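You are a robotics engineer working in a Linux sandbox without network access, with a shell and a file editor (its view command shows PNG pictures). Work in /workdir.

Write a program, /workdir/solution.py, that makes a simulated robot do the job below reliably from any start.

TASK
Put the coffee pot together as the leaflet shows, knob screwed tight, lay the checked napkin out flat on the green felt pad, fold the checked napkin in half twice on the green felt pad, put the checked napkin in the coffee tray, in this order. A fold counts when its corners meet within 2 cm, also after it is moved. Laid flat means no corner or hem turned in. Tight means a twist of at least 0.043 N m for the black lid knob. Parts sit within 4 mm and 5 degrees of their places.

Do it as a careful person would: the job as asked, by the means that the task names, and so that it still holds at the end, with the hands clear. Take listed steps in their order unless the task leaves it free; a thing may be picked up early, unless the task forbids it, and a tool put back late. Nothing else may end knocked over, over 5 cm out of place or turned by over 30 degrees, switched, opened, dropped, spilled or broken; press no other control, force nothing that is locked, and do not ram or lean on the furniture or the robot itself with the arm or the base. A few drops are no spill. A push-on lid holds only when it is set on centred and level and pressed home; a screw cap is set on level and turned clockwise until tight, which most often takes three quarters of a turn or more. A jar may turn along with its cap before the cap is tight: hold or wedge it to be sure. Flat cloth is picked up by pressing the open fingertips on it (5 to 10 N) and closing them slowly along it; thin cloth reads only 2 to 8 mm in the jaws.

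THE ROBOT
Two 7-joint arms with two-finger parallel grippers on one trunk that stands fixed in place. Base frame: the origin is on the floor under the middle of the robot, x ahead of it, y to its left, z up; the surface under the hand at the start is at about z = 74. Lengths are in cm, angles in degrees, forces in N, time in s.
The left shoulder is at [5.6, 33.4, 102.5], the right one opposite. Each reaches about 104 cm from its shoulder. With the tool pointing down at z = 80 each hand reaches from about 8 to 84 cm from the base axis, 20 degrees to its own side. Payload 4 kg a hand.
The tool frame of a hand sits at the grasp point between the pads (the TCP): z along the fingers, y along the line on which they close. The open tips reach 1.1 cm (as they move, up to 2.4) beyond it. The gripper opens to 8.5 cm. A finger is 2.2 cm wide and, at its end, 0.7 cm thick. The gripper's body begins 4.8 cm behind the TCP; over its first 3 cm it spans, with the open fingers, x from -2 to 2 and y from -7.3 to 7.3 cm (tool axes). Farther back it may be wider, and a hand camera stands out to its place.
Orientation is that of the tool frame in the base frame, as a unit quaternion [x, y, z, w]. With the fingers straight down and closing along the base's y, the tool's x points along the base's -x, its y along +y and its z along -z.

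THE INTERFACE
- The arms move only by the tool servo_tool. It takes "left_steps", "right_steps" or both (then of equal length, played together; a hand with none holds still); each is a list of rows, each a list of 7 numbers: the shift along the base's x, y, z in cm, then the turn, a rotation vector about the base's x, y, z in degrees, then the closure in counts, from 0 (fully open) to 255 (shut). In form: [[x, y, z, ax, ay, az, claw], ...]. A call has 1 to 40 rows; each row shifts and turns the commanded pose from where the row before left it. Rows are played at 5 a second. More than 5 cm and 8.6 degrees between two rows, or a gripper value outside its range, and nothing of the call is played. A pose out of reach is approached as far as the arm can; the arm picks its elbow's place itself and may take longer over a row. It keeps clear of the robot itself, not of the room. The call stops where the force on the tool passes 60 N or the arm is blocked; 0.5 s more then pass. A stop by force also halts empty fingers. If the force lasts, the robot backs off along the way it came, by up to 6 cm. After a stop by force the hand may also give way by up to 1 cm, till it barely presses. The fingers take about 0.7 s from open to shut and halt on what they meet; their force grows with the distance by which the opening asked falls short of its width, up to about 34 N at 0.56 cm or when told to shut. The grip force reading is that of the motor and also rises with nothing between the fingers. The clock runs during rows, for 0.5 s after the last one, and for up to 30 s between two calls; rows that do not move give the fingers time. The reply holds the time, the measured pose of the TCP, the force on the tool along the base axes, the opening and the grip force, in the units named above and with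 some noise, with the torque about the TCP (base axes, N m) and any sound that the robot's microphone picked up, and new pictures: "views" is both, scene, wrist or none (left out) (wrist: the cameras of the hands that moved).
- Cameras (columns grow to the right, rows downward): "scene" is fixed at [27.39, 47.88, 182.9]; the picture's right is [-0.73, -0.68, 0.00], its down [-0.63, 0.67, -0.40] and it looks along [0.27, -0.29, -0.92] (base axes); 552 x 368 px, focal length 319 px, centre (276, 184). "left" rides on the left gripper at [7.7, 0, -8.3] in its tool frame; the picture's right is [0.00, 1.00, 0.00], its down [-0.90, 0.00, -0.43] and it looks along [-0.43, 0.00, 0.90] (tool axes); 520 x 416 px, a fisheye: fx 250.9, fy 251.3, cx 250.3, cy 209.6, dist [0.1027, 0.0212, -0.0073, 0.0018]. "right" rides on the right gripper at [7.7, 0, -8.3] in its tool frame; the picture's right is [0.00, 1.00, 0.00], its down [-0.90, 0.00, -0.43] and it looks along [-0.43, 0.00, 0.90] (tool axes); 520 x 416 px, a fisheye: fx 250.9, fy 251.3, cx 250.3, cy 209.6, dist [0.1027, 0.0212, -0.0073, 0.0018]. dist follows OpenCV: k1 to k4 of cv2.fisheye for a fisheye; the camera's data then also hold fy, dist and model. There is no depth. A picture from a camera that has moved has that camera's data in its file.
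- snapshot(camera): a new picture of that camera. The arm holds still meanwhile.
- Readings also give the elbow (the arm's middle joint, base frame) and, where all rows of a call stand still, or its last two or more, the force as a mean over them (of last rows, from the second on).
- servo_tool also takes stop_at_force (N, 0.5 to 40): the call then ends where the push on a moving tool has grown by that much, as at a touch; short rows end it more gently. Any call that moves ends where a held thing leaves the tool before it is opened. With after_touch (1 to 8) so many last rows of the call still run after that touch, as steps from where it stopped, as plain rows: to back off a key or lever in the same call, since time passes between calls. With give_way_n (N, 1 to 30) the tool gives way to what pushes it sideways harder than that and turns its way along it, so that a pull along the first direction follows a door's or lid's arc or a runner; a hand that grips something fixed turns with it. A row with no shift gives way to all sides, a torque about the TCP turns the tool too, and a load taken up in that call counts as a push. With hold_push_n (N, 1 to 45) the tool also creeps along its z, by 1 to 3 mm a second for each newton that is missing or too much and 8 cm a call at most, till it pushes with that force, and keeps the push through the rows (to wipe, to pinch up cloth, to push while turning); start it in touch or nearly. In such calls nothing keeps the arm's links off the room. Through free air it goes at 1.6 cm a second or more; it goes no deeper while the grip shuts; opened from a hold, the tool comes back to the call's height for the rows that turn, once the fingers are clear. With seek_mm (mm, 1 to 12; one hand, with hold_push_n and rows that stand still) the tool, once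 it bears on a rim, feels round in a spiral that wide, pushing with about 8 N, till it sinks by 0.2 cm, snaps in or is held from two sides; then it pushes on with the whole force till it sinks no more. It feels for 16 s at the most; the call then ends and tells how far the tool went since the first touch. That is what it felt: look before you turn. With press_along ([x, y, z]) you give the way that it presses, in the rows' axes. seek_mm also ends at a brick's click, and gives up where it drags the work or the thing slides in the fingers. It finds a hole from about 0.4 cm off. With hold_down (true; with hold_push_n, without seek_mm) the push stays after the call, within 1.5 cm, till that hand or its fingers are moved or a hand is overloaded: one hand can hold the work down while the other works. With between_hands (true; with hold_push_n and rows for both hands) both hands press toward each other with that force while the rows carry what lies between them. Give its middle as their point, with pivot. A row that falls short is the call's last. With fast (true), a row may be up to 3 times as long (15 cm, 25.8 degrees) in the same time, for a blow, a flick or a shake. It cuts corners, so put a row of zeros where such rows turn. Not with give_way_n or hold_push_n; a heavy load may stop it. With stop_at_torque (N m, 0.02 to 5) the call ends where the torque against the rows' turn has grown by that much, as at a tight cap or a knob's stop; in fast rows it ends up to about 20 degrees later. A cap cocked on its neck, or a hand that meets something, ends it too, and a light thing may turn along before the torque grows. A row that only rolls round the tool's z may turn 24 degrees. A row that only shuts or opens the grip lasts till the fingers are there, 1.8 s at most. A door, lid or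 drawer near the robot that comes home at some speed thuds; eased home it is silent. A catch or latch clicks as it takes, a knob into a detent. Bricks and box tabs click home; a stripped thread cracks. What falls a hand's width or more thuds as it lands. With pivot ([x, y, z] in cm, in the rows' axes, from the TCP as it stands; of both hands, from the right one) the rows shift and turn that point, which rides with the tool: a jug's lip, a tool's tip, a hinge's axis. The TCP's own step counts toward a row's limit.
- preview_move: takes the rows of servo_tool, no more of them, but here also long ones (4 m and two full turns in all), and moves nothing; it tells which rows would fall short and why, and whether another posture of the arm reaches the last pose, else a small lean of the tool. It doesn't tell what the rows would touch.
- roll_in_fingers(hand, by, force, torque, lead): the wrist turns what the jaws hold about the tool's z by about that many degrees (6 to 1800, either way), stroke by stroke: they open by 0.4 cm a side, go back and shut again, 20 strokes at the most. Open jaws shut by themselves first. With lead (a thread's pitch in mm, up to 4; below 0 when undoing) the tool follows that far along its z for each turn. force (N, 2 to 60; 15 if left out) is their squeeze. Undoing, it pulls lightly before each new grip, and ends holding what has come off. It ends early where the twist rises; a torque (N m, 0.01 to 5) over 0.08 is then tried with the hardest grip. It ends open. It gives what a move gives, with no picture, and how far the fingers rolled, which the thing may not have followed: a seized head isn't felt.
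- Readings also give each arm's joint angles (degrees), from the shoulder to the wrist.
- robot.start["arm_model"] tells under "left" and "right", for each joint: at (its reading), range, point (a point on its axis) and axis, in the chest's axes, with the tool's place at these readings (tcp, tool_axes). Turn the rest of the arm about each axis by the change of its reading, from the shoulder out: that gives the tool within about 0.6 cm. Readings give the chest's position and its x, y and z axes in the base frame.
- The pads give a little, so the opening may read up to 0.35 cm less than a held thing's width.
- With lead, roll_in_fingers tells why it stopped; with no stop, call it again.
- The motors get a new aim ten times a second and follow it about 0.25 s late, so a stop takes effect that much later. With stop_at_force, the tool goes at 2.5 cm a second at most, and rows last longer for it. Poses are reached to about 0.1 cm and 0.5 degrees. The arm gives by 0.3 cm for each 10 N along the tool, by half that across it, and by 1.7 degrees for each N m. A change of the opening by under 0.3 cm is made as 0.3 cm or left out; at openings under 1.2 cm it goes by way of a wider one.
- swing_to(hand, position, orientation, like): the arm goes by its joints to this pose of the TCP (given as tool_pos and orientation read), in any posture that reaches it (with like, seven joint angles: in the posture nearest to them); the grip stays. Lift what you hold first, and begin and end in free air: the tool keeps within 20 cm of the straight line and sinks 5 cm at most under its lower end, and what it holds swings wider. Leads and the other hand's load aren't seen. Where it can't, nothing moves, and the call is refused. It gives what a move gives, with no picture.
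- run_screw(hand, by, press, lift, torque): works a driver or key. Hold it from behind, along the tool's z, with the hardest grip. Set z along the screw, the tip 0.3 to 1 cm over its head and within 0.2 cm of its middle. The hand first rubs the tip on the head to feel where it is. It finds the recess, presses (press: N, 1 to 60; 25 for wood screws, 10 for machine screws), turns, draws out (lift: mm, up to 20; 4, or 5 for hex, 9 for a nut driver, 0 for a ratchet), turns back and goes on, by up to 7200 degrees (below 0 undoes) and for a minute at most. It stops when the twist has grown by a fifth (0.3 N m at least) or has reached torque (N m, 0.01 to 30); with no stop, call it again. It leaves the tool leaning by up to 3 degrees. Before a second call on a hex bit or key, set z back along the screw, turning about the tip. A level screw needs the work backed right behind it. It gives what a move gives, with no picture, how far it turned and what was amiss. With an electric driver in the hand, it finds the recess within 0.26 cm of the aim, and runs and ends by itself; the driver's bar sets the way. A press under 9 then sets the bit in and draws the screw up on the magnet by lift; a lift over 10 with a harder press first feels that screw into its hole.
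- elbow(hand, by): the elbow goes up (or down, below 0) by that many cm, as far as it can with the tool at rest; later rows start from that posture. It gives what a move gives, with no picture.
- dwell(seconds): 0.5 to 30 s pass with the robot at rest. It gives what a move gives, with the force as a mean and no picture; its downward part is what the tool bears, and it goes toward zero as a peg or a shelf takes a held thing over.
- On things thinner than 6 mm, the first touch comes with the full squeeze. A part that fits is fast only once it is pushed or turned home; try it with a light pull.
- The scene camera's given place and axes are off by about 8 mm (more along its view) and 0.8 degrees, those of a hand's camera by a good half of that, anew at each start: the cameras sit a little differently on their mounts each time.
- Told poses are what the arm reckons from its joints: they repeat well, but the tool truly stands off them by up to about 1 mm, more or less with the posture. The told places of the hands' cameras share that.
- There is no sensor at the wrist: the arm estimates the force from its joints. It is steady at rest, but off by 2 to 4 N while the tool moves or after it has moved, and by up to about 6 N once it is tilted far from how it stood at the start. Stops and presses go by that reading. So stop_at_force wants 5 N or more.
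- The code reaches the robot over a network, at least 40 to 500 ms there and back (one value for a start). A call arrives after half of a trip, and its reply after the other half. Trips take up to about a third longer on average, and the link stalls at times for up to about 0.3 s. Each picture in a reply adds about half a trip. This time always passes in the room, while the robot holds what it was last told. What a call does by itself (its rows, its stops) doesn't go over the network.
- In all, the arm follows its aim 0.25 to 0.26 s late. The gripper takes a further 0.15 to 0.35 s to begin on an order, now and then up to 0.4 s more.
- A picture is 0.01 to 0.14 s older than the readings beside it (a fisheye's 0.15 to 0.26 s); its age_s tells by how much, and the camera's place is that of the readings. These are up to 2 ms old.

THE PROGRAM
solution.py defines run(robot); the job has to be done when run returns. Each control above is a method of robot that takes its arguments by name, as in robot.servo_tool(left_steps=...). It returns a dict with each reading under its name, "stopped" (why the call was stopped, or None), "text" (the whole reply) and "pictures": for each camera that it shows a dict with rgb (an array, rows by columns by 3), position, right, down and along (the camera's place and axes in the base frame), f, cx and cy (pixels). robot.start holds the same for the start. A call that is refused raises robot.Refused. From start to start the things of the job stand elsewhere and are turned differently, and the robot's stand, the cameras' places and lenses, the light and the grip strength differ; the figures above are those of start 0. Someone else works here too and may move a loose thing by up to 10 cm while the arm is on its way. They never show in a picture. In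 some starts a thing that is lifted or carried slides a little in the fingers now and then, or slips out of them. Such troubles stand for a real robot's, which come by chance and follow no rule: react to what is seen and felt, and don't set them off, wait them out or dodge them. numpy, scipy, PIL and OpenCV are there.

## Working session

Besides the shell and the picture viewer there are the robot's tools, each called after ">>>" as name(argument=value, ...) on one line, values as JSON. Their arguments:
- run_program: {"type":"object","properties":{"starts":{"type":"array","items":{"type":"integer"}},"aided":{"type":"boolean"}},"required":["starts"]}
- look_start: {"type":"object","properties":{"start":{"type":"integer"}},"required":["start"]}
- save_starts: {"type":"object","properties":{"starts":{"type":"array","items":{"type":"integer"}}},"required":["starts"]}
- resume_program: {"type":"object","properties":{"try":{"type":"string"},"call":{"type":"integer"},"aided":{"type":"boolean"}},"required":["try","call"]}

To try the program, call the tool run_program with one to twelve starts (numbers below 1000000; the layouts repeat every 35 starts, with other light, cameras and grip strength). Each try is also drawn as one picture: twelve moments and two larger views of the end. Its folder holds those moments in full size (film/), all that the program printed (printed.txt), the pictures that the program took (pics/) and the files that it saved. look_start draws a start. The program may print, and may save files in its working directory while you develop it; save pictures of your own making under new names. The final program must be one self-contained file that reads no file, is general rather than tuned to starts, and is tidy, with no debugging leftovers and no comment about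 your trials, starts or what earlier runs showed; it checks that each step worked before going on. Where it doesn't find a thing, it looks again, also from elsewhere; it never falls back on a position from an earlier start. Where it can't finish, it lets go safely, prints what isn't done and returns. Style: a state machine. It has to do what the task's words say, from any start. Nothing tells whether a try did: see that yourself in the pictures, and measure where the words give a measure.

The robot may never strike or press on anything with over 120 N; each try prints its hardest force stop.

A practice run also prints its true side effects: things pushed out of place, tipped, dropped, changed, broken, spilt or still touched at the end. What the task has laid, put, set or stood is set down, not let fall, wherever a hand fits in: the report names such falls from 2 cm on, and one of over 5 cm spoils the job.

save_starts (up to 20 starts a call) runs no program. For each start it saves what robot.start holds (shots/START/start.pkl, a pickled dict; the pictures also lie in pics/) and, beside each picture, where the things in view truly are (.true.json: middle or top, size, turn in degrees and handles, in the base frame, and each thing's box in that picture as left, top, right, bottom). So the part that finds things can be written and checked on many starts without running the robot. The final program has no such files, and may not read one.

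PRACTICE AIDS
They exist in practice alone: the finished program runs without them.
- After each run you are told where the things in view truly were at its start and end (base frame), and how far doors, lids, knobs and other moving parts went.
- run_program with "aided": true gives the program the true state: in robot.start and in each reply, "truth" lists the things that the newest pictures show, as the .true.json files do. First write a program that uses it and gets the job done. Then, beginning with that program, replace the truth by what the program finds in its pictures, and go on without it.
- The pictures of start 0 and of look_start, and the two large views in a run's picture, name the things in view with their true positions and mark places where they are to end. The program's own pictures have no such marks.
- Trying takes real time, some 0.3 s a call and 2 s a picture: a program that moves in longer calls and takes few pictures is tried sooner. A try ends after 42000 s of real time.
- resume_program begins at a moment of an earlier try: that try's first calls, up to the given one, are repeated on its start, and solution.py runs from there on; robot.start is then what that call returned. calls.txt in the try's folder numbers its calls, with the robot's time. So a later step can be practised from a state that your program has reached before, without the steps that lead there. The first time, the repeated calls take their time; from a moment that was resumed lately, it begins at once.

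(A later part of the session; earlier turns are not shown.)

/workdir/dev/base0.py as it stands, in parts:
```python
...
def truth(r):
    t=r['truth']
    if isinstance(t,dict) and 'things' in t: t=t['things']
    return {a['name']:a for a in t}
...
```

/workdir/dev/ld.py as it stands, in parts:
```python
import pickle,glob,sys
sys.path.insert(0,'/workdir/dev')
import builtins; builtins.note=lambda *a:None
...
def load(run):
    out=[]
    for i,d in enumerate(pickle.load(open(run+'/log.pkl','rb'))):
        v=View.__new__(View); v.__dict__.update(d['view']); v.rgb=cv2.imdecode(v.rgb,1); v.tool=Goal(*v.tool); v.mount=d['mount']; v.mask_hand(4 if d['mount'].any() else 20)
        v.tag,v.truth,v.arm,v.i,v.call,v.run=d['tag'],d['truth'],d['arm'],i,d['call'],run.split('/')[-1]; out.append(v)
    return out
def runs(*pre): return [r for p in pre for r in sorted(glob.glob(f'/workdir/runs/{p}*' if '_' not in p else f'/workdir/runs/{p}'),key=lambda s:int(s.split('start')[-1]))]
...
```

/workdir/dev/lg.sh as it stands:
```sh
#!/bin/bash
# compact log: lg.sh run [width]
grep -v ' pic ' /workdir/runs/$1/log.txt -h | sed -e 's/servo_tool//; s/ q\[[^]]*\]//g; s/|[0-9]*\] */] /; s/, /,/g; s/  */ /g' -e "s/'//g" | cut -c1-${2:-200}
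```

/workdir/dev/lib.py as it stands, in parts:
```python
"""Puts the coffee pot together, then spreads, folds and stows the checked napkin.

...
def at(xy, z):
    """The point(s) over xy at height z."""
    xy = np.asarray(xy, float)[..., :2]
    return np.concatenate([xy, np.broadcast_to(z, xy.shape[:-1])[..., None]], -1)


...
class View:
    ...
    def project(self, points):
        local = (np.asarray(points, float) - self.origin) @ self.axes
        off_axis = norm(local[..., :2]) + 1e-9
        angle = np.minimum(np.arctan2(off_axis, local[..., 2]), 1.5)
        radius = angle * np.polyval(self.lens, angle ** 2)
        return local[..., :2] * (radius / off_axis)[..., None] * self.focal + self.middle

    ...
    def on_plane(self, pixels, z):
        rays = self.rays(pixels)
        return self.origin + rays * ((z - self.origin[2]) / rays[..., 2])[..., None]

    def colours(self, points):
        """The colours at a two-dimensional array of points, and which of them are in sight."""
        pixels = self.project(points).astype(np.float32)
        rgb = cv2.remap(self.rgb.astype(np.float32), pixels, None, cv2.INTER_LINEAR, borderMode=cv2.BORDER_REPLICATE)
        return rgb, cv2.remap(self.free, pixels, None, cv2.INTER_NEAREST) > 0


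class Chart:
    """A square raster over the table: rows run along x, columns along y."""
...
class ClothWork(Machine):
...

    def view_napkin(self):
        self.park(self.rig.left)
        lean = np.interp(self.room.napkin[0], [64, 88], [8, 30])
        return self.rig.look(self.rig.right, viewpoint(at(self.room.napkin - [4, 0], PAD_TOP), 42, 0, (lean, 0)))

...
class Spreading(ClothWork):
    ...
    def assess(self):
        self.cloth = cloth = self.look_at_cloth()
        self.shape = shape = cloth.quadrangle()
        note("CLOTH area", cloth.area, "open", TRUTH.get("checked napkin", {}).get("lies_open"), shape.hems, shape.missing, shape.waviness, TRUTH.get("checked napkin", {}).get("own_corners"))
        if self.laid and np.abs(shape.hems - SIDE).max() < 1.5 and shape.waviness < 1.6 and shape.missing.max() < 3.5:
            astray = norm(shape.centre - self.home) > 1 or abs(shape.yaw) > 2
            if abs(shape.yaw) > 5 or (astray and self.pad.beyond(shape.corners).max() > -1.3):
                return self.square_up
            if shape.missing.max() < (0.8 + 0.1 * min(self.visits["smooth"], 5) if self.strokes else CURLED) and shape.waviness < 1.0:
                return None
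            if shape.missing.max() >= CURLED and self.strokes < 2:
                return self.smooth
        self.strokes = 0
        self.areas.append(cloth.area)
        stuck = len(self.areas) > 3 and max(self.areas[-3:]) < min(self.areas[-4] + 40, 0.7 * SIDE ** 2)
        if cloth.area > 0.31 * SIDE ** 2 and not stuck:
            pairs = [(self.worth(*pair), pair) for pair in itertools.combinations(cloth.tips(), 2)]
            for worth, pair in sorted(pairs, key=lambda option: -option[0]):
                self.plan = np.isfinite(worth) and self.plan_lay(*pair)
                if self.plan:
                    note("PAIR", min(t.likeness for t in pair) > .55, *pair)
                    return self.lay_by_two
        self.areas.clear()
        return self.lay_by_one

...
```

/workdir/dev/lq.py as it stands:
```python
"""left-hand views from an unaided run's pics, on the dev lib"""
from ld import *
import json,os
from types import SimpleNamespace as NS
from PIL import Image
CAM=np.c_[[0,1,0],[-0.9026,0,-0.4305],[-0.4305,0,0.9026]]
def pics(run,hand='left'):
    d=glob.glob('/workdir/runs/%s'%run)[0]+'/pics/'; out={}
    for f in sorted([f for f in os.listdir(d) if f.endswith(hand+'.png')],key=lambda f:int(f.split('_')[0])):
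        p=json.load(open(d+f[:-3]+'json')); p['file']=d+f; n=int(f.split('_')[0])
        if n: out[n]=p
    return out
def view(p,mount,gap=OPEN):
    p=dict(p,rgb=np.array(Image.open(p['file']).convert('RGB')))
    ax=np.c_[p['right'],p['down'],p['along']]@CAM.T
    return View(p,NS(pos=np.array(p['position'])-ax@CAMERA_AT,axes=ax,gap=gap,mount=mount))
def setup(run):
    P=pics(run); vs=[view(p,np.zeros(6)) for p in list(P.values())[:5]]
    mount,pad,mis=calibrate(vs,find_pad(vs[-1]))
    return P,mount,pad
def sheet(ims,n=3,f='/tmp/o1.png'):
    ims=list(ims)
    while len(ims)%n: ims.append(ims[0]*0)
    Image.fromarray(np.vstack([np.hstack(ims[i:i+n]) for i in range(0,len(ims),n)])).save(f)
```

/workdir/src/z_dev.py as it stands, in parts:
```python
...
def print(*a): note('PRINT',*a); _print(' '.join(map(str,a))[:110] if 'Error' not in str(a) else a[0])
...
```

```bash
cd /workdir; grep -h "STATE\|PRINT\|CLOTH\|STROKE\|STRETCH" runs/127_start359/log.txt | sed -n '/STATE spread/,$p' | sed 's/  */ /g' | cut -c1-200 | grep -v "STATE assess\|STATE begin\|STATE recover" | head -130
```

```text
[409|546] STATE spread 1
[414|550] CLOTH area 179.62 open 0.18 [ 2.11 22.77 12.22 17.05] [1.23 0.31 2.73 0.81] 5.15 [[44.4, -15.5, 74.1], [39.8, -23.6, 75.0], [56.9, -28.3, 74.5], [50.9, -19.0, 74.2]]
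[414|550] STATE lay_by_one 1
[444|619] CLOTH area 353.29 open 0.32 [17.82 25.14 13.87 31.76] [1.77 1.33 9.59 0.38] 6.99 [[59.7, -6.6, 74.5], [55.2, 19.4, 77.6], [56.4, -3.4, 75.0], [51.0, -7.6, 74.5]]
[444|620] STATE lay_by_two 1
[485|735] STRETCH 33.47 [ 0.8 0.2 -0.6] [ 0.2 -0.4 0.9]
[505|783] CLOTH area 480.87 open 0.46 [24.66 29.79 30.43 30.69] [ 0.47 18.78 3.76 0.65] 13.86 [[42.2, 2.8, 74.5], [61.8, 20.5, 74.7], [38.4, 8.0, 74.5], [57.3, -14.5, 77.4]]
[505|783] STATE lay_by_two 2
[538|857] STRETCH 27.68 [ 0.1 -3.9 -0.6] [-1. 4.3 -0.6]
[558|890] CLOTH area 989.82 open 0.96 [30.91 31.56 30.06 30.5 ] [0.11 0.74 0.48 1.13] 1.15 [[42.6, -10.8, 74.5], [44.5, 17.5, 76.6], [73.0, 19.3, 75.7], [73.7, -11.1, 74.9]]
[558|890] STATE smooth 1
[558|890] STROKE 1 [-0. 0.] True
[570|901] STROKE 3 [ 0. -0.] True
[589|919] CLOTH area 899.87 open 0.87 [29.95 30.58 29.07 29.99] [0.06 0.82 0.43 1.29] 0.95 [[39.8, -5.5, 74.5], [39.9, 22.6, 76.6], [67.8, 22.7, 74.5], [69.2, -7.0, 74.8]]
[589|920] STATE lay_by_two 3
[624|1001] STRETCH 27.46 [ 1.7 -2.1 1.7] [0.2 2.4 1.2]
[644|1049] CLOTH area 970.47 open 0.93 [31.77 31.11 28.82 31.2 ] [0.55 0.67 1.32 0.58] 0.40 [[73.5, -9.8, 74.5], [73.7, 19.4, 75.3], [45.7, 22.6, 74.5], [42.5, -7.8, 74.5]]
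[644|1049] STATE lay_by_two 4
[664|1081] PRINT lay_by_two: the fingers do not hold the cloth
[686|1101] CLOTH area 964.80 open 0.94 [31.67 30.59 27.99 31.46] [1.52 0.6 1.28 1.01] 0.50 [[72.1, -10.3, 74.5], [71.7, 18.6, 75.1], [44.7, 21.4, 74.5], [42.0, -8.7, 74.5]]
[686|1101] STATE lay_by_two 5
[707|1131] PRINT lay_by_two: the fingers do not hold the cloth
[733|1155] CLOTH area 954.29 open 0.93 [31.75 30.56 27.76 31.13] [2.07 0.64 1.41 0.39] 0.66 [[71.6, -9.6, 74.5], [68.9, 19.0, 75.0], [41.5, 19.3, 75.0], [42.6, -10.3, 74.5]]
[733|1155] STATE lay_by_two 6
[770|1238] STRETCH 27.11 [ 0.6 -2.6 -0.7] [ 1.1 2.5 -0.4]
[791|1276] CLOTH area 889.04 open 0.86 [28.35 30.81 25.72 31.35] [0.61 0.62 0.08 0.81] 0.74 [[45.4, -10.2, 74.5], [47.0, 18.8, 76.6], [74.3, 18.5, 75.9], [72.1, -7.6, 76.2]]
[791|1276] STATE lay_by_two 7
[825|1358] STRETCH 28.68 [-0.5 -2. -1.4] [ 1.7 2.6 -0.5]
[845|1397] CLOTH area 976.68 open 0.94 [31.76 31.14 27.89 31.7 ] [1.29 0.25 1.6 0.51] 1.70 [[75.0, -10.2, 74.5], [74.8, 16.7, 76.3], [45.9, 23.0, 75.0], [44.5, -7.5, 74.5]]
[845|1398] STATE lay_by_two 8
[878|1470] STRETCH 28.53 [ 0.6 -2.6 -1.8] [-0.7 2.4 -1.8]
[898|1510] CLOTH area 983.02 open 0.95 [31.39 31.67 28.61 30.59] [0.26 1.19 0.58 1.75] 0.74 [[43.7, -12.3, 74.5], [44.0, 14.8, 74.5], [73.3, 19.9, 76.1], [72.7, -9.1, 75.5]]
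[898|1511] STATE lay_by_two 9
[931|1583] STRETCH 28.54 [ 2. -3.6 -0.5] [-0.7 3.7 -0.6]
[952|1621] CLOTH area 957.62 open 0.92 [30.49 31.14 28.59 31.67] [0.64 0.8 2.65 0.54] 0.66 [[75.2, -10.4, 74.6], [74.9, 14.8, 77.0], [48.0, 23.1, 74.5], [44.9, -7.4, 74.5]]
[952|1621] STATE lay_by_two 10
[974|1652] PRINT lay_by_two: the fingers do not hold the cloth
[995|1675] CLOTH area 979.96 open 0.94 [31.27 31.3 27.41 31.99] [1.24 0.24 2.34 0.97] 1.41 [[75.0, -10.2, 75.5], [73.1, 14.7, 76.8], [47.0, 22.4, 74.5], [44.8, -7.6, 74.5]]
[995|1675] STATE lay_by_two 11
[1015|1701] PRINT lay_by_two: the fingers do not hold the cloth
[1041|1718] CLOTH area 964.03 open 0.93 [31.14 31.24 27.33 31.27] [1.18 0.24 2.41 0.93] 1.52 [[74.4, -9.7, 75.4], [71.7, 15.1, 76.8], [45.6, 21.9, 74.7], [44.6, -8.3, 74.9]]
[1041|1719] STATE lay_by_two 12
[1078|1800] STRETCH 26.86 [ 0.7 -3.4 -0.6] [-0.2 2.2 0.1]
[1098|1838] CLOTH area 865.24 open 0.84 [27.8 31.1 23.98 31.01] [0.34 0.42 0.07 1.97] 1.11 [[45.7, -8.6, 74.5], [48.0, 18.1, 74.5], [69.6, 19.7, 74.7], [72.5, -7.0, 76.9]]
[1098|1839] STATE lay_by_two 13
[1132|1917] STRETCH 26.23 [ 0.8 -2.6 0.3] [-1.6 1.6 -0.2]
[1152|1955] CLOTH area 978.32 open 0.95 [31.75 30.46 28.46 31.17] [0.97 0.68 1.44 0.63] 0.72 [[74.0, -8.8, 74.5], [72.3, 18.1, 76.9], [45.7, 24.1, 74.5], [43.3, -6.0, 74.5]]
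[1152|1956] STATE lay_by_two 14
[1181|2008] STRETCH 28.20 [ 1.2 -2.4 -0.7] [-1.4 1.8 0.3]
[1201|2047] CLOTH area 989.98 open 0.95 [31.57 31.48 29.03 30.86] [0.6 1. 0.75 1.6 ] 0.74 [[42.3, -9.0, 74.5], [43.9, 19.5, 75.1], [73.9, 20.2, 75.4], [72.3, -9.0, 75.5]]
[1201|2047] STATE lay_by_two 15
[1232|2113] STRETCH 27.60 [ 1.2 -1.5 -1.9] [ 0.6 1.3 -2.2]
[1252|2157] CLOTH area 986.26 open 0.95 [31.72 31.36 28.27 31.67] [0.49 0.54 1.72 1. ] 1.16 [[73.2, -10.3, 74.5], [72.2, 16.9, 76.4], [45.3, 23.0, 74.5], [42.2, -7.4, 74.5]]
[1252|2157] STATE lay_by_two 16
[1288|2240] STRETCH 28.52 [ 0.6 -1.4 -0.5] [-0.2 3. -1. ]
[1308|2279] CLOTH area 1000.12 open 0.95 [31.54 31.39 29.38 31.22] [0.44 1.13 0.68 1.31] 0.78 [[41.6, -10.1, 74.5], [43.9, 18.2, 75.5], [72.8, 19.8, 75.4], [72.0, -9.7, 75.3]]
[1308|2279] STATE lay_by_two 17
[1341|2366] STRETCH 27.77 [ 2. -1.7 0.7] [1.4 1.7 0.7]
[1361|2417] CLOTH area 992.97 open 0.96 [31.72 31.59 28.9 31.8 ] [0.77 0.43 1.44 0.59] 0.51 [[73.4, -10.3, 74.5], [72.8, 17.5, 76.6], [45.7, 23.7, 74.9], [42.4, -6.8, 74.5]]
[1361|2418] STATE lay_by_two 18
[1391|2485] STRETCH 29.09 [ 1. -1.4 -0.8] [ 1.1 3.2 -1.5]
[1412|2520] CLOTH area 997.99 open 0.96 [31.47 31.28 29.38 31.34] [0.27 1.11 0.41 1.22] 0.79 [[41.6, -10.0, 74.5], [44.1, 18.5, 75.3], [73.6, 19.7, 75.2], [72.1, -9.9, 75.3]]
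[1412|2520] STATE lay_by_two 19
[1442|2578] STRETCH 27.46 [ 1. -1.4 -0.6] [-0.8 3.1 -1.7]
[1462|2618] CLOTH area 993.76 open 0.96 [31.69 31.55 29.41 31.79] [0.82 0.56 1.51 0.81] 0.52 [[74.2, -10.4, 74.5], [72.1, 17.3, 76.6], [44.3, 21.9, 74.5], [42.9, -8.7, 74.5]]
[1462|2618] STATE lay_by_two 20
[1491|2671] STRETCH 29.01 [ 0.1 -0.9 -1.3] [0.5 2.2 0. ]
[1512|2708] CLOTH area 1001.14 open 0.97 [31.35 31.49 29.55 31.07] [0.35 1.09 0.57 0.8 ] 0.84 [[42.4, -11.0, 74.5], [43.6, 17.6, 75.4], [73.5, 19.9, 74.9], [72.7, -9.7, 75.3]]
[1512|2709] STATE lay_by_two 21
[1546|2838] STRETCH 27.30 [ 1.8 -1.5 -0.9] [ 0.7 2.6 -1.9]
[1566|2910] CLOTH area 992.07 open 0.96 [31.35 31.58 29.52 31.68] [0.78 0.74 1.4 0.87] 0.54 [[74.0, -10.4, 74.5], [72.5, 17.2, 76.6], [44.8, 22.0, 74.5], [42.8, -8.4, 74.5]]
[1566|2911] STATE lay_by_two 22
[1600|3019] STRETCH 28.69 [-0.1 -2.1 0.2] [ 0.7 1.9 -0.5]
[1621|3077] CLOTH area 992.23 open 0.95 [31.04 31.56 29.23 31.02] [0.51 1.01 1.2 0.78] 0.82 [[42.4, -11.0, 74.5], [43.8, 17.4, 75.4], [73.0, 18.3, 75.9], [72.5, -9.9, 75.7]]
[1621|3077] STATE lay_by_two 23
[1652|3160] STRETCH 27.20 [ 1. -1. -0.6] [-0.1 2.3 -1.7]
[1672|3201] CLOTH area 991.46 open 0.95 [31.49 31.12 29.47 31.73] [0.86 0.77 1.32 0.96] 0.46 [[73.1, -9.5, 75.6], [72.3, 17.2, 76.6], [44.7, 22.4, 74.5], [42.4, -7.7, 74.5]]
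[1672|3202] STATE lay_by_two 24
[1710|3289] STRETCH 28.84 [ 0.9 -2.5 -0.8] [ 0.9 2.4 -0.4]
[1732|3326] CLOTH area 997.09 open 0.97 [31.22 31.65 29.28 30.96] [0.75 0.65 0.66 0.79] 0.63 [[42.3, -9.4, 74.5], [43.9, 18.8, 75.4], [73.9, 19.9, 75.8], [72.3, -9.7, 75.2]]
[1732|3327] STATE lay_by_two 25
[1770|3402] STRETCH 26.79 [-0.9 -1. -2.3] [ 1. 3.4 -1.8]
[1790|3441] CLOTH area 969.39 open 0.94 [31.71 30.77 27.99 31.48] [0.63 0.63 0.91 0.64] 0.64 [[73.6, -10.5, 74.7], [75.1, 16.8, 75.5], [47.0, 24.1, 74.5], [43.2, -6.3, 74.5]]
[1790|3441] STATE lay_by_two 26
[1819|3489] STRETCH 31.13 [ 2. -1.6 -0.4] [-0.2 1.5 -1.1]
[1839|3521] CLOTH area 1001.88 open 0.96 [31.63 31.24 29.62 31.12] [0.45 0.95 0.12 0.85] 0.84 [[42.4, -11.4, 74.5], [43.7, 17.4, 75.4], [73.7, 19.7, 75.8], [72.7, -10.4, 75.3]]
[1839|3522] STATE lay_by_two 27
[1878|3633] STRETCH 30.40 [ 0.6 -1.4 -0.2] [ 1.4 2.8 -1. ]
[1898|3678] CLOTH area 995.40 open 0.96 [31.4 31.3 29.61 31.68] [0.68 0.48 1.03 0.35] 0.39 [[74.4, -11.7, 74.6], [72.4, 16.7, 76.5], [44.3, 20.9, 74.5], [43.0, -10.2, 74.5]]
[1898|3678] STATE lay_by_two 28
[1926|3742] STRETCH 29.37 [ 2.4 -3.1 -0.9] [-1.2 3.3 -1.9]
[1946|3787] CLOTH area 993.55 open 0.94 [30.96 31.51 29.39 31.04] [0.46 1.09 0.57 0.6 ] 0.85 [[43.1, -11.7, 74.5], [43.4, 17.1, 74.9], [73.4, 19.8, 75.2], [73.2, -9.8, 75.4]]
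[1946|3787] STATE lay_by_two 29
[1981|3867] STRETCH 27.42 [ 1.4 -2.2 -1.1] [ 2.1 2. -1.1]
[2001|3913] CLOTH area 978.12 open 0.95 [31.72 31.56 28.82 31.28] [0.53 0.98 1.3 0.78] 0.91 [[72.9, -9.9, 75.0], [74.7, 17.0, 76.2], [47.8, 25.4, 74.3], [42.5, -4.7, 74.5]]
[2001|3914] STATE lay_by_two 30
[2031|3973] STRETCH 29.25 [ 1.5 -2.2 -0.9] [ 0. 3. -2.]
[2051|4013] CLOTH area 973.37 open 0.94 [31.4 30.38 27.7 31.43] [0.73 0.82 0.06 0.76] 0.74 [[42.9, -8.6, 74.7], [45.4, 19.9, 75.4], [74.4, 18.8, 76.0], [72.7, -8.6, 75.2]]
[2051|4014] STATE lay_by_two 31
[2088|4108] STRETCH 27.52 [ 1.5 -0.7 -1.3] [ 0.5 1.1 -2. ]
[2108|4151] CLOTH area 987.77 open 0.95 [31.78 31.13 28.33 31.39] [0.58 0.36 1.13 0.53] 0.88 [[73.5, -10.4, 74.6], [71.5, 17.4, 76.4], [44.7, 22.7, 74.5], [42.4, -7.4, 74.5]]
[2108|4152] STATE lay_by_two 32
[2143|4236] STRETCH 29.22 [ 1.5 -1.4 -1.2] [ 1. 2.5 -1.4]
[2163|4275] CLOTH area 999.07 open 0.96 [31.29 31.41 29.36 31.07] [0.21 1.22 0.54 0.6 ] 0.82 [[41.7, -10.1, 74.5], [43.9, 18.7, 75.3], [73.8, 19.7, 75.3], [71.9, -9.6, 75.1]]
[2163|4275] STATE lay_by_two 33
[2195|4360] STRETCH 27.57 [ 1. -1.9 0. ] [-0.8 3.2 -1.7]
[2215|4398] CLOTH area 992.00 open 0.95 [31.89 31.44 28.36 31.6 ] [1.06 0.54 1.23 0.58] 1.08 [[73.7, -10.2, 74.5], [71.5, 17.4, 76.4], [44.9, 23.3, 74.5], [42.9, -6.7, 74.5]]
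[2215|4398] STATE lay_by_two 34
[2246|4455] STRETCH 29.70 [ 2. -2.2 -1.7] [ 2. 2.5 -0.7]
[2266|4492] CLOTH area 998.95 open 0.97 [31.41 31.51 29.1 31.08] [0.43 0.94 0.59 0.53] 0.79 [[42.7, -10.0, 74.5], [43.8, 18.8, 75.2], [73.8, 20.5, 75.3], [72.8, -8.9, 75.1]]
[2266|4492] STATE lay_by_two 35
[2293|4551] STRETCH 28.20 [ 1.2 -2.4 0.8] [ 1.7 3.1 -1.2]
[2313|4598] CLOTH area 986.13 open 0.95 [31.68 31.1 28.62 31.53] [0.76 0.09 1.14 0.59] 0.75 [[73.5, -10.0, 76.3], [71.8, 17.6, 76.6], [44.7, 22.7, 74.5], [43.0, -7.6, 74.5]]
[2313|4598] STATE lay_by_two 36
[2345|4665] STRETCH 28.25 [ 1.1 -0.5 -1. ] [-0.2 1.9 -0.3]
[2365|4698] CLOTH area 985.43 open 0.95 [31.13 31.37 28.37 31.08] [0.07 0.9 0.91 0.58] 0.78 [[42.2, -7.6, 74.5], [46.1, 21.1, 75.4], [74.9, 19.3, 76.3], [72.3, -9.2, 75.1]]
[2365|4699] STATE lay_by_two 37
[2402|4773] STRETCH 28.06 [ 1.1 -2. -0.7] [ 0.9 1.1 -3. ]
[2423|4807] CLOTH area 989.66 open 0.95 [31.78 31.32 28.99 31.36] [0.71 0.44 1.05 0.74] 0.64 [[73.4, -10.6, 74.5], [72.2, 17.4, 76.9], [45.2, 23.3, 74.5], [42.6, -7.0, 74.5]]
[2423|4808] STATE lay_by_two 38
[2452|4852] STRETCH 28.74 [ 1.6 -2.1 -2.5] [ 1.4 2.9 -1.6]
[2472|4885] CLOTH area 996.93 open 0.95 [31.54 31.82 29.07 30.87] [0.31 1.51 1.3 0.55] 0.97 [[42.6, -10.9, 74.5], [43.5, 17.9, 75.3], [72.6, 19.0, 76.1], [72.5, -9.1, 75.2]]
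[2472|4885] STATE lay_by_two 39
[2501|4939] STRETCH 27.68 [ 0.2 -1.4 -0.7] [-0.6 3.1 -1.7]
[2521|4975] CLOTH area 992.12 open 0.96 [32.23 31.3 28.93 31.58] [1.04 0.38 1.27 0.71] 0.60 [[73.5, -10.5, 74.6], [72.0, 17.6, 76.8], [44.9, 22.9, 74.5], [42.4, -7.2, 74.5]]
[2521|4976] STATE lay_by_two 40
[2549|5018] STRETCH 28.26 [ 1.4 -2. -0.4] [-0.1 2.8 -0.5]
[2569|5048] CLOTH area 995.62 open 0.97 [31.38 31.36 28.99 31.06] [0.18 1.3 0.75 0.77] 0.82 [[42.4, -9.5, 74.5], [44.3, 19.2, 75.2], [74.2, 19.5, 75.5], [72.5, -9.6, 75.1]]
[2569|5048] STATE lay_by_two 41
[2597|5106] STRETCH 27.87 [ 1. -1.4 -0.8] [ 0.5 3.2 -1.4]
```

```bash
cd /workdir; dev/lg.sh 127_start360 230 | awk -F'[][]' '$2>=1160 && $2<=1225' | cut -c1-220; grep KEEP runs/127_start360/log.txt | head -1 | cut -c1-900
```

```text
[1161] #465 |l [48.06,46.33,108.08] F[1.0,0.9,1.6] T0.03 g8.47 E36 
[1164] #466 |r [56.82,10.25,106.88] F[1.3,-0.5,-0.4] T-0.07 g8.47 E-11 
[1164] CLOTH area 981.34 open 0.96 [31.23 30.66 30.57 30.88] [0.43 0.81 1.11 1.03] 0.38 [[79.4,-4.8,75.9],[49.7,-4.4,75.2],[50.1,26.0,74.5],[78.5,24.4,75.4]]
[1164] STATE smooth 1
[1164] STROKE 1 [-0. 0.] True
[1167] #468 |r [74.7,-0.59,83.39] F[1.5,0.8,-0.5] T-0.02 g0.0 E-18 
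[1170] #469 |l [54.97,20.6,82.91] F[0.7,0.2,0.7] T-0.18 g0.0 E34 
[1175] #470 |l [55.03,20.72,79.68] F[0.3,-0.1,0.8] T0.0 g0.0 E34 |r [80.88,-6.64,80.1] F[1.6,0.5,-0.3] T-0.25 g0.0 E-22 
[1175] STROKE 2 [-0. -0.] True
[1178] #471 |r [54.81,-0.02,82.9] F[1.1,0.2,1.2] T-0.13 g0.0 E-24 
[1180] #472 |l [74.55,20.3,83.29] F[0.6,1.4,0.8] T-0.07 g0.0 E29 
[1185] #473 |l [80.66,26.12,79.97] F[-0.9,1.5,0.6] T-0.04 g0.0 E32 |r [54.96,-0.03,79.64] F[1.1,-0.5,0.5] T-0.16 g0.0 E-24 
[1185] STROKE 3 [ 0. -0.] True
[1187] #474 |r [74.18,-0.3,83.12] F[1.1,-0.4,0.5] T0.04 g0.0 E-22 
[1191] #475 |l [54.34,21.15,83.09] F[1.7,-0.1,1.7] T-0.02 g0.0 E24 
[1195] #476 |l [48.5,27.24,79.81] F[0.3,0.2,-0.5] T-0.02 g0.0 E28 |r [74.16,-0.22,79.87] F[0.4,1.3,-1.2] T-0.21 g0.0 E-22 
[1195] STATE assess 8
[1198] #477 |l [48.0,46.25,107.99] F[0.4,0.9,2.3] T-0.01 g8.53 E35 
[1202] #478 |r [57.88,9.72,106.87] F[1.1,0.9,-0.9] T-0.13 g8.53 E-11 
[1204] #480 |r [57.82,12.85,106.5] F[0.8,1.3,-0.3] T-0.21 g8.53 E-10 
[1204] CLOTH area 925.88 open 0.92 [29.93 30.05 30.57 30.07] [0.38 0.4 1.3 0.82] 0.87 [[84.2,1.6,75.3],[54.3,0.9,75.2],[56.5,30.9,74.1],[85.2,30.4,75.1]]
[1204] STATE square_up 1
[1207] #482 |r [67.21,4.24,83.07] F[1.1,0.7,0.6] T-0.04 g0.0 E-14 
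[1210] #483 |l [70.53,25.88,82.92] F[0.8,-0.4,3.0] T0.03 g0.0 E29 
[1212] #484 |l [70.57,25.88,78.02] F[0.6,-0.2,2.1] T-0.08 g0.0 E29 |r [68.5,5.0,80.36] F[1.6,-0.3,0.3] T0.01 g0.0 E-12 
[1213] #485 {hold_push_n: 7} |l [70.6,25.89,77.65] F[0.9,-0.7,1.5] T-0.01 g0.0 E29 |r [68.58,5.21,79.74] F[0.3,-0.1,0.3] T-0.16 g0.0 E-12 
[1215] #486 |l [70.58,25.9,82.67] F[0.2,1.0,2.2] T-0.13 g0.0 E29 |r [68.49,5.07,82.23] F[1.2,1.1,-0.3] T-0.12 g0.0 E-12 
[1215] STATE assess 9
[1218] #487 |l [48.03,46.3,108.01] F[-1.2,-0.2,2.7] T0.03 g8.47 E35 
[1221] #488 |r [56.8,10.24,106.89] F[1.0,1.7,-0.6] T-0.13 g8.53 E-10 
[1223] #490 |r [57.67,12.82,106.62] F[0.1,0.4,-1.1] T-0.04 g8.53 E-9 
[1223] CLOTH area 924.82 open 0.92 [29.93 30.18 30.62 29.93] [0.29 0.61 1.32 0.76] 1.08 [[84.2,1.6,75.3],[54.3,0.9,75.2],[56.5,30.9,74.1],[85.2,30.4,75.1]]
[1223] STATE square_up 2
[396|522] KEEP {'pad': [[62.94388956967376, 10.264519996243267], 0.08862110989751212, [38.79300657080503, 38.34248538289115]], 'tray': [[82.44983899095055, -23.810552831667806], -72, [22.5, 21.0]], 'mounts': [[0.20670114299269463, -0.2334967993263946, -1.0427689598696726, 0.2511999669267813, -0.30973719227859714, -0.18179518543902967], [0.043110460736461825, 0.09134019077804481, 0.9988769746048702, -0.4388594076529282, -0.08958957987486554, -0.03583238933680371]], 'posts': {'pot': [([69.73935454200947, 38.887568370054275, 74.0], 5.5, 86.0), ([78.14290923072436, 36.63584267766234], 1.5, 86.0), ([76.01787241288841, 37.205244576887885], 1.5, 86.0), ([63.46083667113052, 40.569892163220665], 1.5, 86.0), ([61.335799853294574, 41.13929406244621], 1.5, 86.0)], 'lid': [([69.6967908858928, 38.94093126747652, 92.0], 4.6, 95.1)], 'filter chamber': [([69.72877729816403, 38.91037310268496, 84.6], 4.6,
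```

```bash
cd /workdir/dev; cat ../src/f_cloth.py; cat ld.py; cat > /tmp/v.py <<'E'
import sys; sys.path.insert(0,'/workdir/dev')
from lq import *
V=load(runs('127_start359')[0])
A=[v for v in V if 'view_napkin' in v.tag]
print(len(A))
ims=[]
for k in (2,3,4,5,9,10,16,17,22,23,28,29):
    v=A[k]; c=np.array(v.truth['checked napkin']['own_corners']); ch=Chart(c[1],7,0.04); im=np.uint8(v.colours(at(ch.xy,75))[0])[::-1,::-1].copy()
    q=v.on_plane(v.project(c[1][None]),75)[0]; p=(c[1][:2]+7-q[:2])/0.04
    cv2.circle(im,(int(p[1]),int(p[0])),4,(0,0,255),-1); cv2.putText(im,str(k),(5,20),0,.7,(255,255,0),2); ims.append(im)
sheet(ims,4)
E
python3 /tmp/v.py
```

```text
# ---------------------------------------------------------------- seeing the napkin

SIDE, CHECK, STRIPE = 31.2, 3.9, 1.1
CURLED = 0.6  # so much of a corner's tip is missing from the outline where it does not lie flat
HALO = 0.25  # by which the light cloth outshines the dark felt around it

# A point of the outline: the bearing from it into the cloth, how much it looks like a corner of the napkin
# (0 to 1), and how many of that corner's two hems are striped.
Tip = namedtuple("Tip", "place inward likeness stripes")


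class Quadrangle(namedtuple("Quadrangle", "corners hems missing waviness")):
    """Corners, anticlockwise from the near right one; side lengths; how much of each corner's tip is not
    seen; and how far the outline strays from the sides."""

    @property
    def centre(self):
        return self.corners.mean(0)

    @property
    def middles(self):
        return (self.corners + np.roll(self.corners, -1, 0)) / 2

    @property
    def yaw(self):
        return float(wrap(bearing(np.roll(self.corners, -1, 0) - self.corners), 90).mean())


def cloth_mask(chart, rgb, seen, on_pad):
    """The cells that hang together with the napkin's red stripes and are neither felt nor wood."""
    rgb = chart.blur(rgb, 0.12)
    red, light = redness(rgb), lightness(rgb)
    stripes = seen & (red - chart.blur(red, 0.9) > 0.012) & (red > np.median(red[seen & ~on_pad]) + 0.03)
    stripes &= largest(chart.depth(~stripes) < 1.7)
    if stripes.sum() * chart.cell ** 2 < 12:
        return np.zeros_like(seen)
    away = chart.depth(~stripes)
    felt = on_pad & (greenness(rgb) > 0.5 * np.percentile(np.r_[greenness(rgb)[on_pad & seen], 0.2], 90))
    labels = np.full(seen.shape, cv2.GC_PR_BGD, np.uint8)
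    labels[chart.depth(away < 2.2) > 1.9] = cv2.GC_PR_FGD
    labels[chart.depth(away < 2.0) > 2.6] = cv2.GC_FGD
    labels[(away > 5.5) | felt | ~seen] = cv2.GC_BGD
    features = np.clip(np.stack([60 * light - 150, 110 + 600 * yellowness(rgb), 110 + 400 * red], -1), 0, 255)
    cv2.grabCut(features.astype(np.uint8), labels, None, None, None, 3, cv2.GC_INIT_WITH_MASK)
    on_wood = (labels % 2 == 1) & ((away < 1) | (light > np.percentile(light[stripes], 20) - 0.2))
    mask = chart.blur(np.where(on_pad, seen & ~felt & (away < 5.5), on_wood), 0.22) > 0.5
    no_sliver = chart.depth(chart.depth(mask) < 0.5) < 1.0
    return ndimage.binary_fill_holes(largest(mask & no_sliver))


class Cloth:
    """The napkin as one picture shows it from above."""

    def __init__(self, view, centre, room):
        self.view = view
        self.chart = chart = Chart(centre, 34, 0.15)
        rgb, seen = view.colours(at(chart.xy, PAD_TOP + 0.1))
        self.mask = self.pick_out(rgb, seen, room)
        if not self.mask.any():
            raise Trouble("the napkin is not in sight")
        self.red = redness(rgb)
        self.cells = chart.xy[self.mask]
        self.area, self.centre = len(self.cells) * chart.cell ** 2, self.cells.mean(0)
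        self.outline = chart.xy[self.mask & (chart.depth(self.mask) < 1.2 * chart.cell)]
        self.whole = chart.read(chart.depth(seen), self.outline).min() > 0.5

    def pick_out(self, rgb, seen, room):
        chart, pad = self.chart, room.pad
        x, y = np.moveaxis(chart.xy - pad.centre, -1, 0)
        table = (x > -pad.size[0] / 2 - 2) & ((x < 24) | (y < -14))
        clear = (np.abs(room.tray.beyond(chart.xy)) > 1.2) & (chart.depth(chart.blur(blueness(rgb), 0.4) < 0.2) > 1.0)
        return cloth_mask(chart, rgb, seen & table & clear, pad.beyond(chart.xy) < -0.6)

    def tips(self):
        """The points of the outline, sharpest first."""
        reach = 3.0
        disc = norm(Chart((0, 0), reach, self.chart.cell).xy) < reach
        angles = 360 * self.chart.read(cv2.filter2D(self.mask.astype(np.float32), -1, disc / disc.sum()), self.outline)
        tips = []
        while angles.min() < 155:
            place = self.outline[np.argmin(angles)]
            tips.append(self.match_corner(place, bearing(self.cells[norm(self.cells - place) < 5.5].mean(0) - place)))
            angles[norm(self.outline - place) < 3.5] = 360
        return tips

    def match_corner(self, place, inward):
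        """Lays the pattern of each of the napkin's corners, with its two hems, over this point of the outline."""
        cell, before, size, play = 0.25, 4, 42, 12
        along = (np.arange(size) - before + 0.5) * cell
        u, v = np.meshgrid(along, along, indexing="ij")
        body = (np.minimum(u, v) > 0.2) & (u + v > 3)
        hems = np.sign(np.minimum(u, v)) * (np.abs(np.abs(np.minimum(u, v)) - 0.65) < 0.35) * (u + v > 3)
        lines = [(along % CHECK < STRIPE) if striped else (along % CHECK > CHECK - STRIPE) for striped in (0, 1)]
        wide = (np.moveaxis(np.indices((size + play + 6,) * 2), 0, -1) - before - play + 0.5) * cell
        red = np.where(self.mask, np.clip(self.red, *np.percentile(self.red[self.mask], [20, 95])),
                       np.median(self.red[self.mask]))
        best = Tip(place, float(inward), 0.0, 0)
        for angle in inward + np.arange(-24, 25, 3):
            points = place + wide @ heading(np.array([angle - 45, angle + 45]))
            edges = cv2.matchTemplate(self.chart.read(self.mask, points), np.float32(hems / (hems > 0).sum()), cv2.TM_CCORR)
            patch = self.chart.read(red, points)
            for first, second in itertools.product((0, 1), (0, 1)):
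                pattern = np.float32(lines[first][:, None] + 1.0) * np.float32(lines[second] + 1.0)
                match = cv2.matchTemplate(patch, pattern, cv2.TM_CCOEFF_NORMED, mask=body.astype(np.uint8))
                likeness = float((np.nan_to_num(match, posinf=0) * np.maximum(edges, 0)).max())
                if likeness > best.likeness:
                    best = best._replace(likeness=likeness, stripes=first + second)
        return best

    def quadrangle(self):
        """Where the outline's four sides meet if they are drawn on straight, and how the outline departs from them."""
        corners = Rectangle.around(self.outline).corners
        for band in (3.5, 1.5, 0.8):
            corners = np.array([self.meeting_point(corners[k], corners[[k - 1, (k + 1) % 4]], band) for k in range(4)])
        hems = np.roll(corners, -1, 0) - corners
        offsets = self.outline[:, None] - corners
        off_hem = np.abs(np.einsum("nkd,kd->nk", offsets, heading(bearing(hems) + 90))).min(1)
        between = norm(offsets).min(1) > 4.5
        corners += np.sqrt(2) * HALO * unit(corners.mean(0) - corners)
        return Quadrangle(corners, norm(hems) - 2 * HALO, norm(offsets).min(0), off_hem[between].max(initial=0))

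    def meeting_point(self, corner, neighbours, band):
        normals, levels = [], []
        for span in neighbours - corner:
            axes = heading(bearing(span) + np.array([0, 90]))
            along, aside = ((self.outline - corner) @ axes.T).T
            near = (along > 0.11 * norm(span)) & (along < 5 + 0.3 * norm(span)) & (np.abs(aside) < band)
            if near.sum() < 12:
                return corner
            slope, offset = np.linalg.lstsq(np.vander(along[near], 2), aside[near])[0]
            normals.append(axes[1] - slope * axes[0])
            levels.append(normals[-1] @ corner + offset)
        return np.linalg.lstsq(normals, levels)[0]


class StowedCloth(Cloth):
    """So much of the napkin as lies within the tray, where all else is yellow wood."""

    def pick_out(self, rgb, seen, room):
        through_rim = self.view.on_plane(self.view.project(at(self.chart.xy, TRAY_FLOOR)), TRAY_RIM)
        inside = room.tray.beyond(through_rim) < -0.1
        yellow = self.chart.blur(yellowness(rgb), 0.12)
        pale = seen & inside & (yellow < np.percentile(yellow[inside], [25, 75]).mean())
        return ndimage.binary_fill_holes(largest(self.chart.blur(pale, 0.15) > 0.5))


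def find_again(before, after, place, expected, reach, turned=0.0, half=5.0, flipped=False):
    """Where the cloth around a place has got to in a later view, by its pattern and its hems, and how alike it looks."""
    def pattern(view, frame, size):
        local = Chart((0, 0), size, cell).xy
        red = redness(view.colours(at(frame.place(local), place[2]))[0])
        check = red[np.abs(local).max(-1) < CHECK / 2]
        return np.float32(np.clip((red - check.mean()) / (check.std() + 1e-4), -1.6, 1.6))

    cell, there = 0.1, Rectangle(expected, turned, None)
    known = pattern(before, Rectangle(place[:2], 0, None), half)
    match = cv2.matchTemplate(pattern(after, there, half + reach), known.T if flipped else known, cv2.TM_CCOEFF_NORMED)
    shift, likeness = Chart((0, 0), reach, cell).peak(match)
    if not turned: note("drift", shift, likeness)
    return there.place(shift * (likeness > 0.4)), likeness


def setback(flat, folded, corner):
    """How far the top layer stays behind the open corner. That layer is the flat napkin's far right quarter, turned over."""
    shape = flat.quadrangle()
    mark = at(shape.corners[1] - 6.4 * heading(shape.yaw - 45), PAD_TOP + 0.1)
    options = []
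    for way in bearing(corner - folded.centre) + np.arange(-10, 11, 2):
        found, likeness = find_again(flat.view, folded.view, mark, corner - 7.3 * heading(way), 1.7, way + shape.yaw - 135, 4, True)
        options.append((likeness, norm(np.maximum(heading(way + np.array([-45, 45])) @ (corner - found) - 4.5, 0))))
    note("SETBACK", np.array(max(options)))
    return max(options)[1]
import pickle,glob,sys
sys.path.insert(0,'/workdir/dev')
import builtins; builtins.note=lambda *a:None
from lib import *
import lib
from mont import mont
np.set_printoptions(precision=2,suppress=True,linewidth=200)
def load(run):
    out=[]
    for i,d in enumerate(pickle.load(open(run+'/log.pkl','rb'))):
        v=View.__new__(View); v.__dict__.update(d['view']); v.rgb=cv2.imdecode(v.rgb,1); v.tool=Goal(*v.tool); v.mount=d['mount']; v.mask_hand(4 if d['mount'].any() else 20)
        v.tag,v.truth,v.arm,v.i,v.call,v.run=d['tag'],d['truth'],d['arm'],i,d['call'],run.split('/')[-1]; out.append(v)
    return out
def runs(*pre): return [r for p in pre for r in sorted(glob.glob(f'/workdir/runs/{p}*' if '_' not in p else f'/workdir/runs/{p}'),key=lambda s:int(s.split('start')[-1]))]
def label(im,s,y=12): im=np.ascontiguousarray(im); cv2.putText(im,s,(3,y),0,.45,(0,0,0),3); cv2.putText(im,s,(3,y),0,.45,(255,255,0),1); return im

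def loadcal(run):
    V=load(run); M=pickle.load(open('/workdir/dev/mounts.pkl','rb'))
    for v in V:
        if not v.mount.any(): v.remount(M[run.split('start')[-1],v.arm][0]); v.mask_hand(4)
    return V
def disp(a): return np.ascontiguousarray(np.clip(a,0,255).astype(np.uint8)[::-1,::-1])
49
```

View /tmp/o1.png

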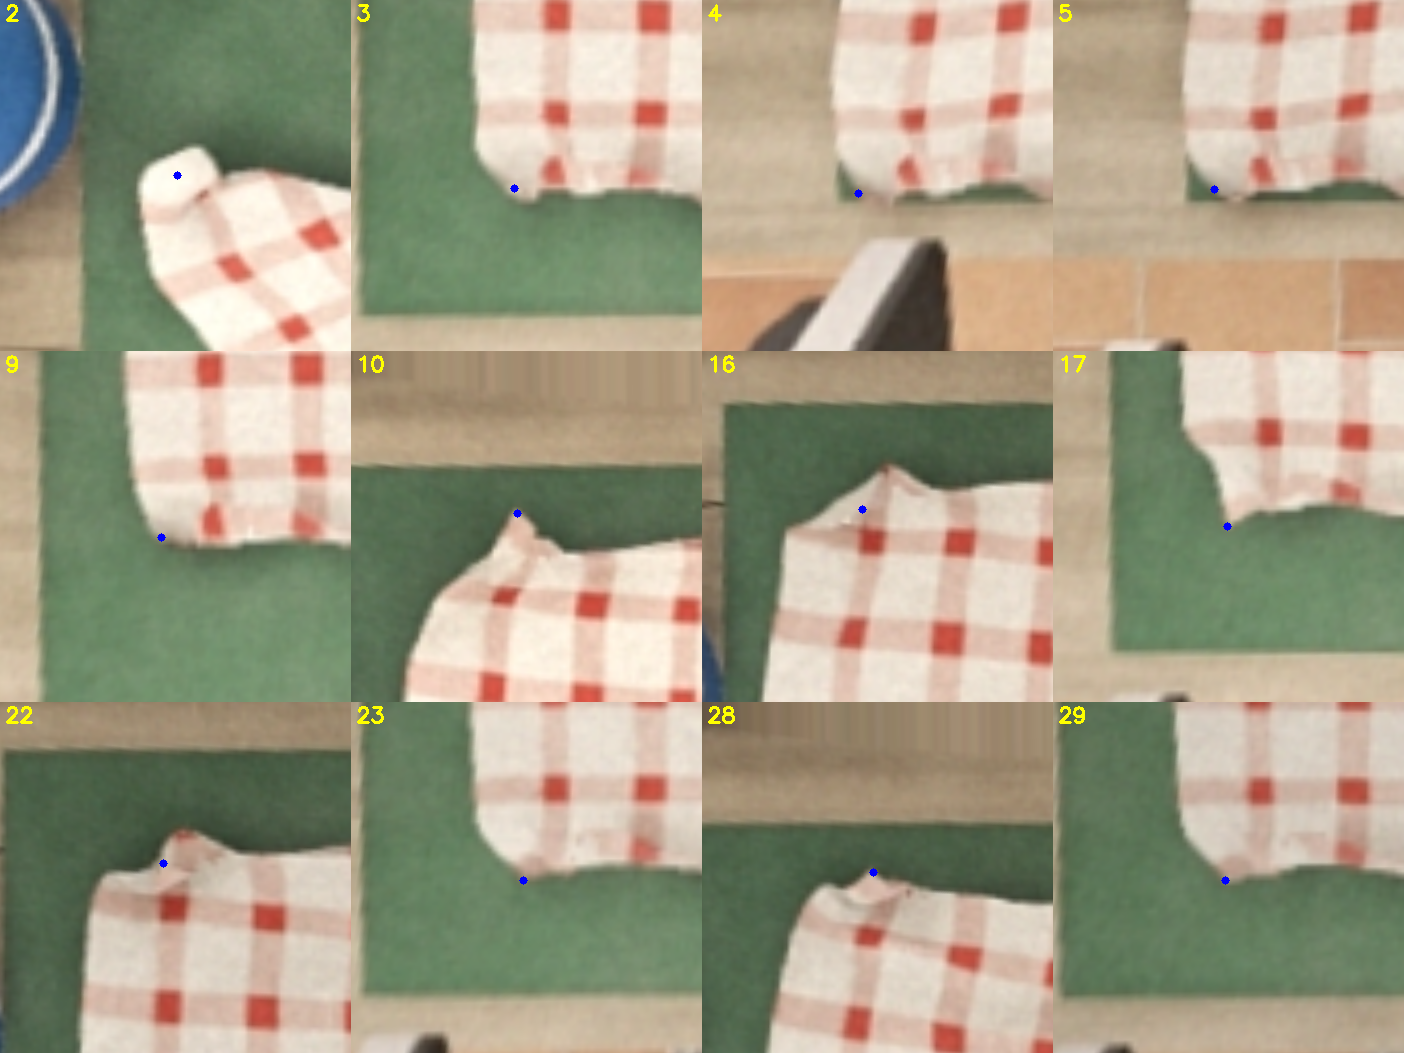

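```bash
cd /workdir; grep -h "#48[2-6] " runs/127_start360/log.txt | cut -c1-700; sed -n '484,487p' runs/127_start360/calls.txt | cut -c1-400; grep -h "#47[036] " runs/127_start360/log.txt | cut -c1-600
```

```text
[1207|1943]    #482 servo_tool  |r [67.21, 4.24, 83.07] F[1.1, 0.7, 0.6] T-0.04 g0.0 q[30, 73, -11, 20, 10, 88, -35] E-14  
[1210|1945]    #483 servo_tool  |l [70.53, 25.88, 82.92] F[0.8, -0.4, 3.0] T0.03 g0.0 q[7, 57, 1, 54, -1, 69, -4] E29  
[1212|1946]    #484 servo_tool  |l [70.57, 25.88, 78.02] F[0.6, -0.2, 2.1] T-0.08 g0.0 q[7, 61, 1, 56, -2, 63, -4] E29 |r [68.5, 5.0, 80.36] F[1.6, -0.3, 0.3] T0.01 g0.0 q[31, 83, -9, 2, 9, 96, -33] E-12  
[1213|1947]    #485 servo_tool {'hold_push_n': 7} |l [70.6, 25.89, 77.65] F[0.9, -0.7, 1.5] T-0.01 g0.0 q[7, 61, 1, 56, -2, 63, -4] E29 |r [68.58, 5.21, 79.74] F[0.3, -0.1, 0.3] T-0.16 g0.0 q[31, 83, -9, 1, 9, 95, -33] E-12  
[1215|1948]    #486 servo_tool  |l [70.58, 25.9, 82.67] F[0.2, 1.0, 2.2] T-0.13 g0.0 q[7, 58, 1, 54, -1, 69, -4] E29 |r [68.49, 5.07, 82.23] F[1.2, 1.1, -0.3] T-0.12 g0.0 q[31, 81, 1, 2, -1, 96, -33] E-12  
484 1211.7 s servo_tool
485 1212.6 s servo_tool
486 1214.9 s servo_tool
487 1218.4 s servo_tool
[1175|1916]    #470 servo_tool  |l [55.03, 20.72, 79.68] F[0.3, -0.1, 0.8] T0.0 g0.0 q[0, 43, -10, 96, -7, 40, -2] E34 |r [80.88, -6.64, 80.1] F[1.6, 0.5, -0.3] T-0.25 g0.0 q[17, 67, -16, 45, 31, 49, 7] E-22  
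[1185|1927]    #473 servo_tool  |l [80.66, 26.12, 79.97] F[-0.9, 1.5, 0.6] T-0.04 g0.0 q[2, 67, -11, 41, 13, 61, 35] E32 |r [54.96, -0.03, 79.64] F[1.1, -0.5, 0.5] T-0.16 g0.0 q[18, 51, -20, 80, 8, 45, -35] E-24  
[1195|1935]    #476 servo_tool  |l [48.5, 27.24, 79.81] F[0.3, 0.2, -0.5] T-0.02 g0.0 q[13, 36, 8, 109, -8, 35, -44] E28 |r [74.16, -0.22, 79.87] F[0.4, 1.3, -1.2] T-0.21 g0.0 q[17, 65, -18, 47, 12, 53, -28] E-22  
```

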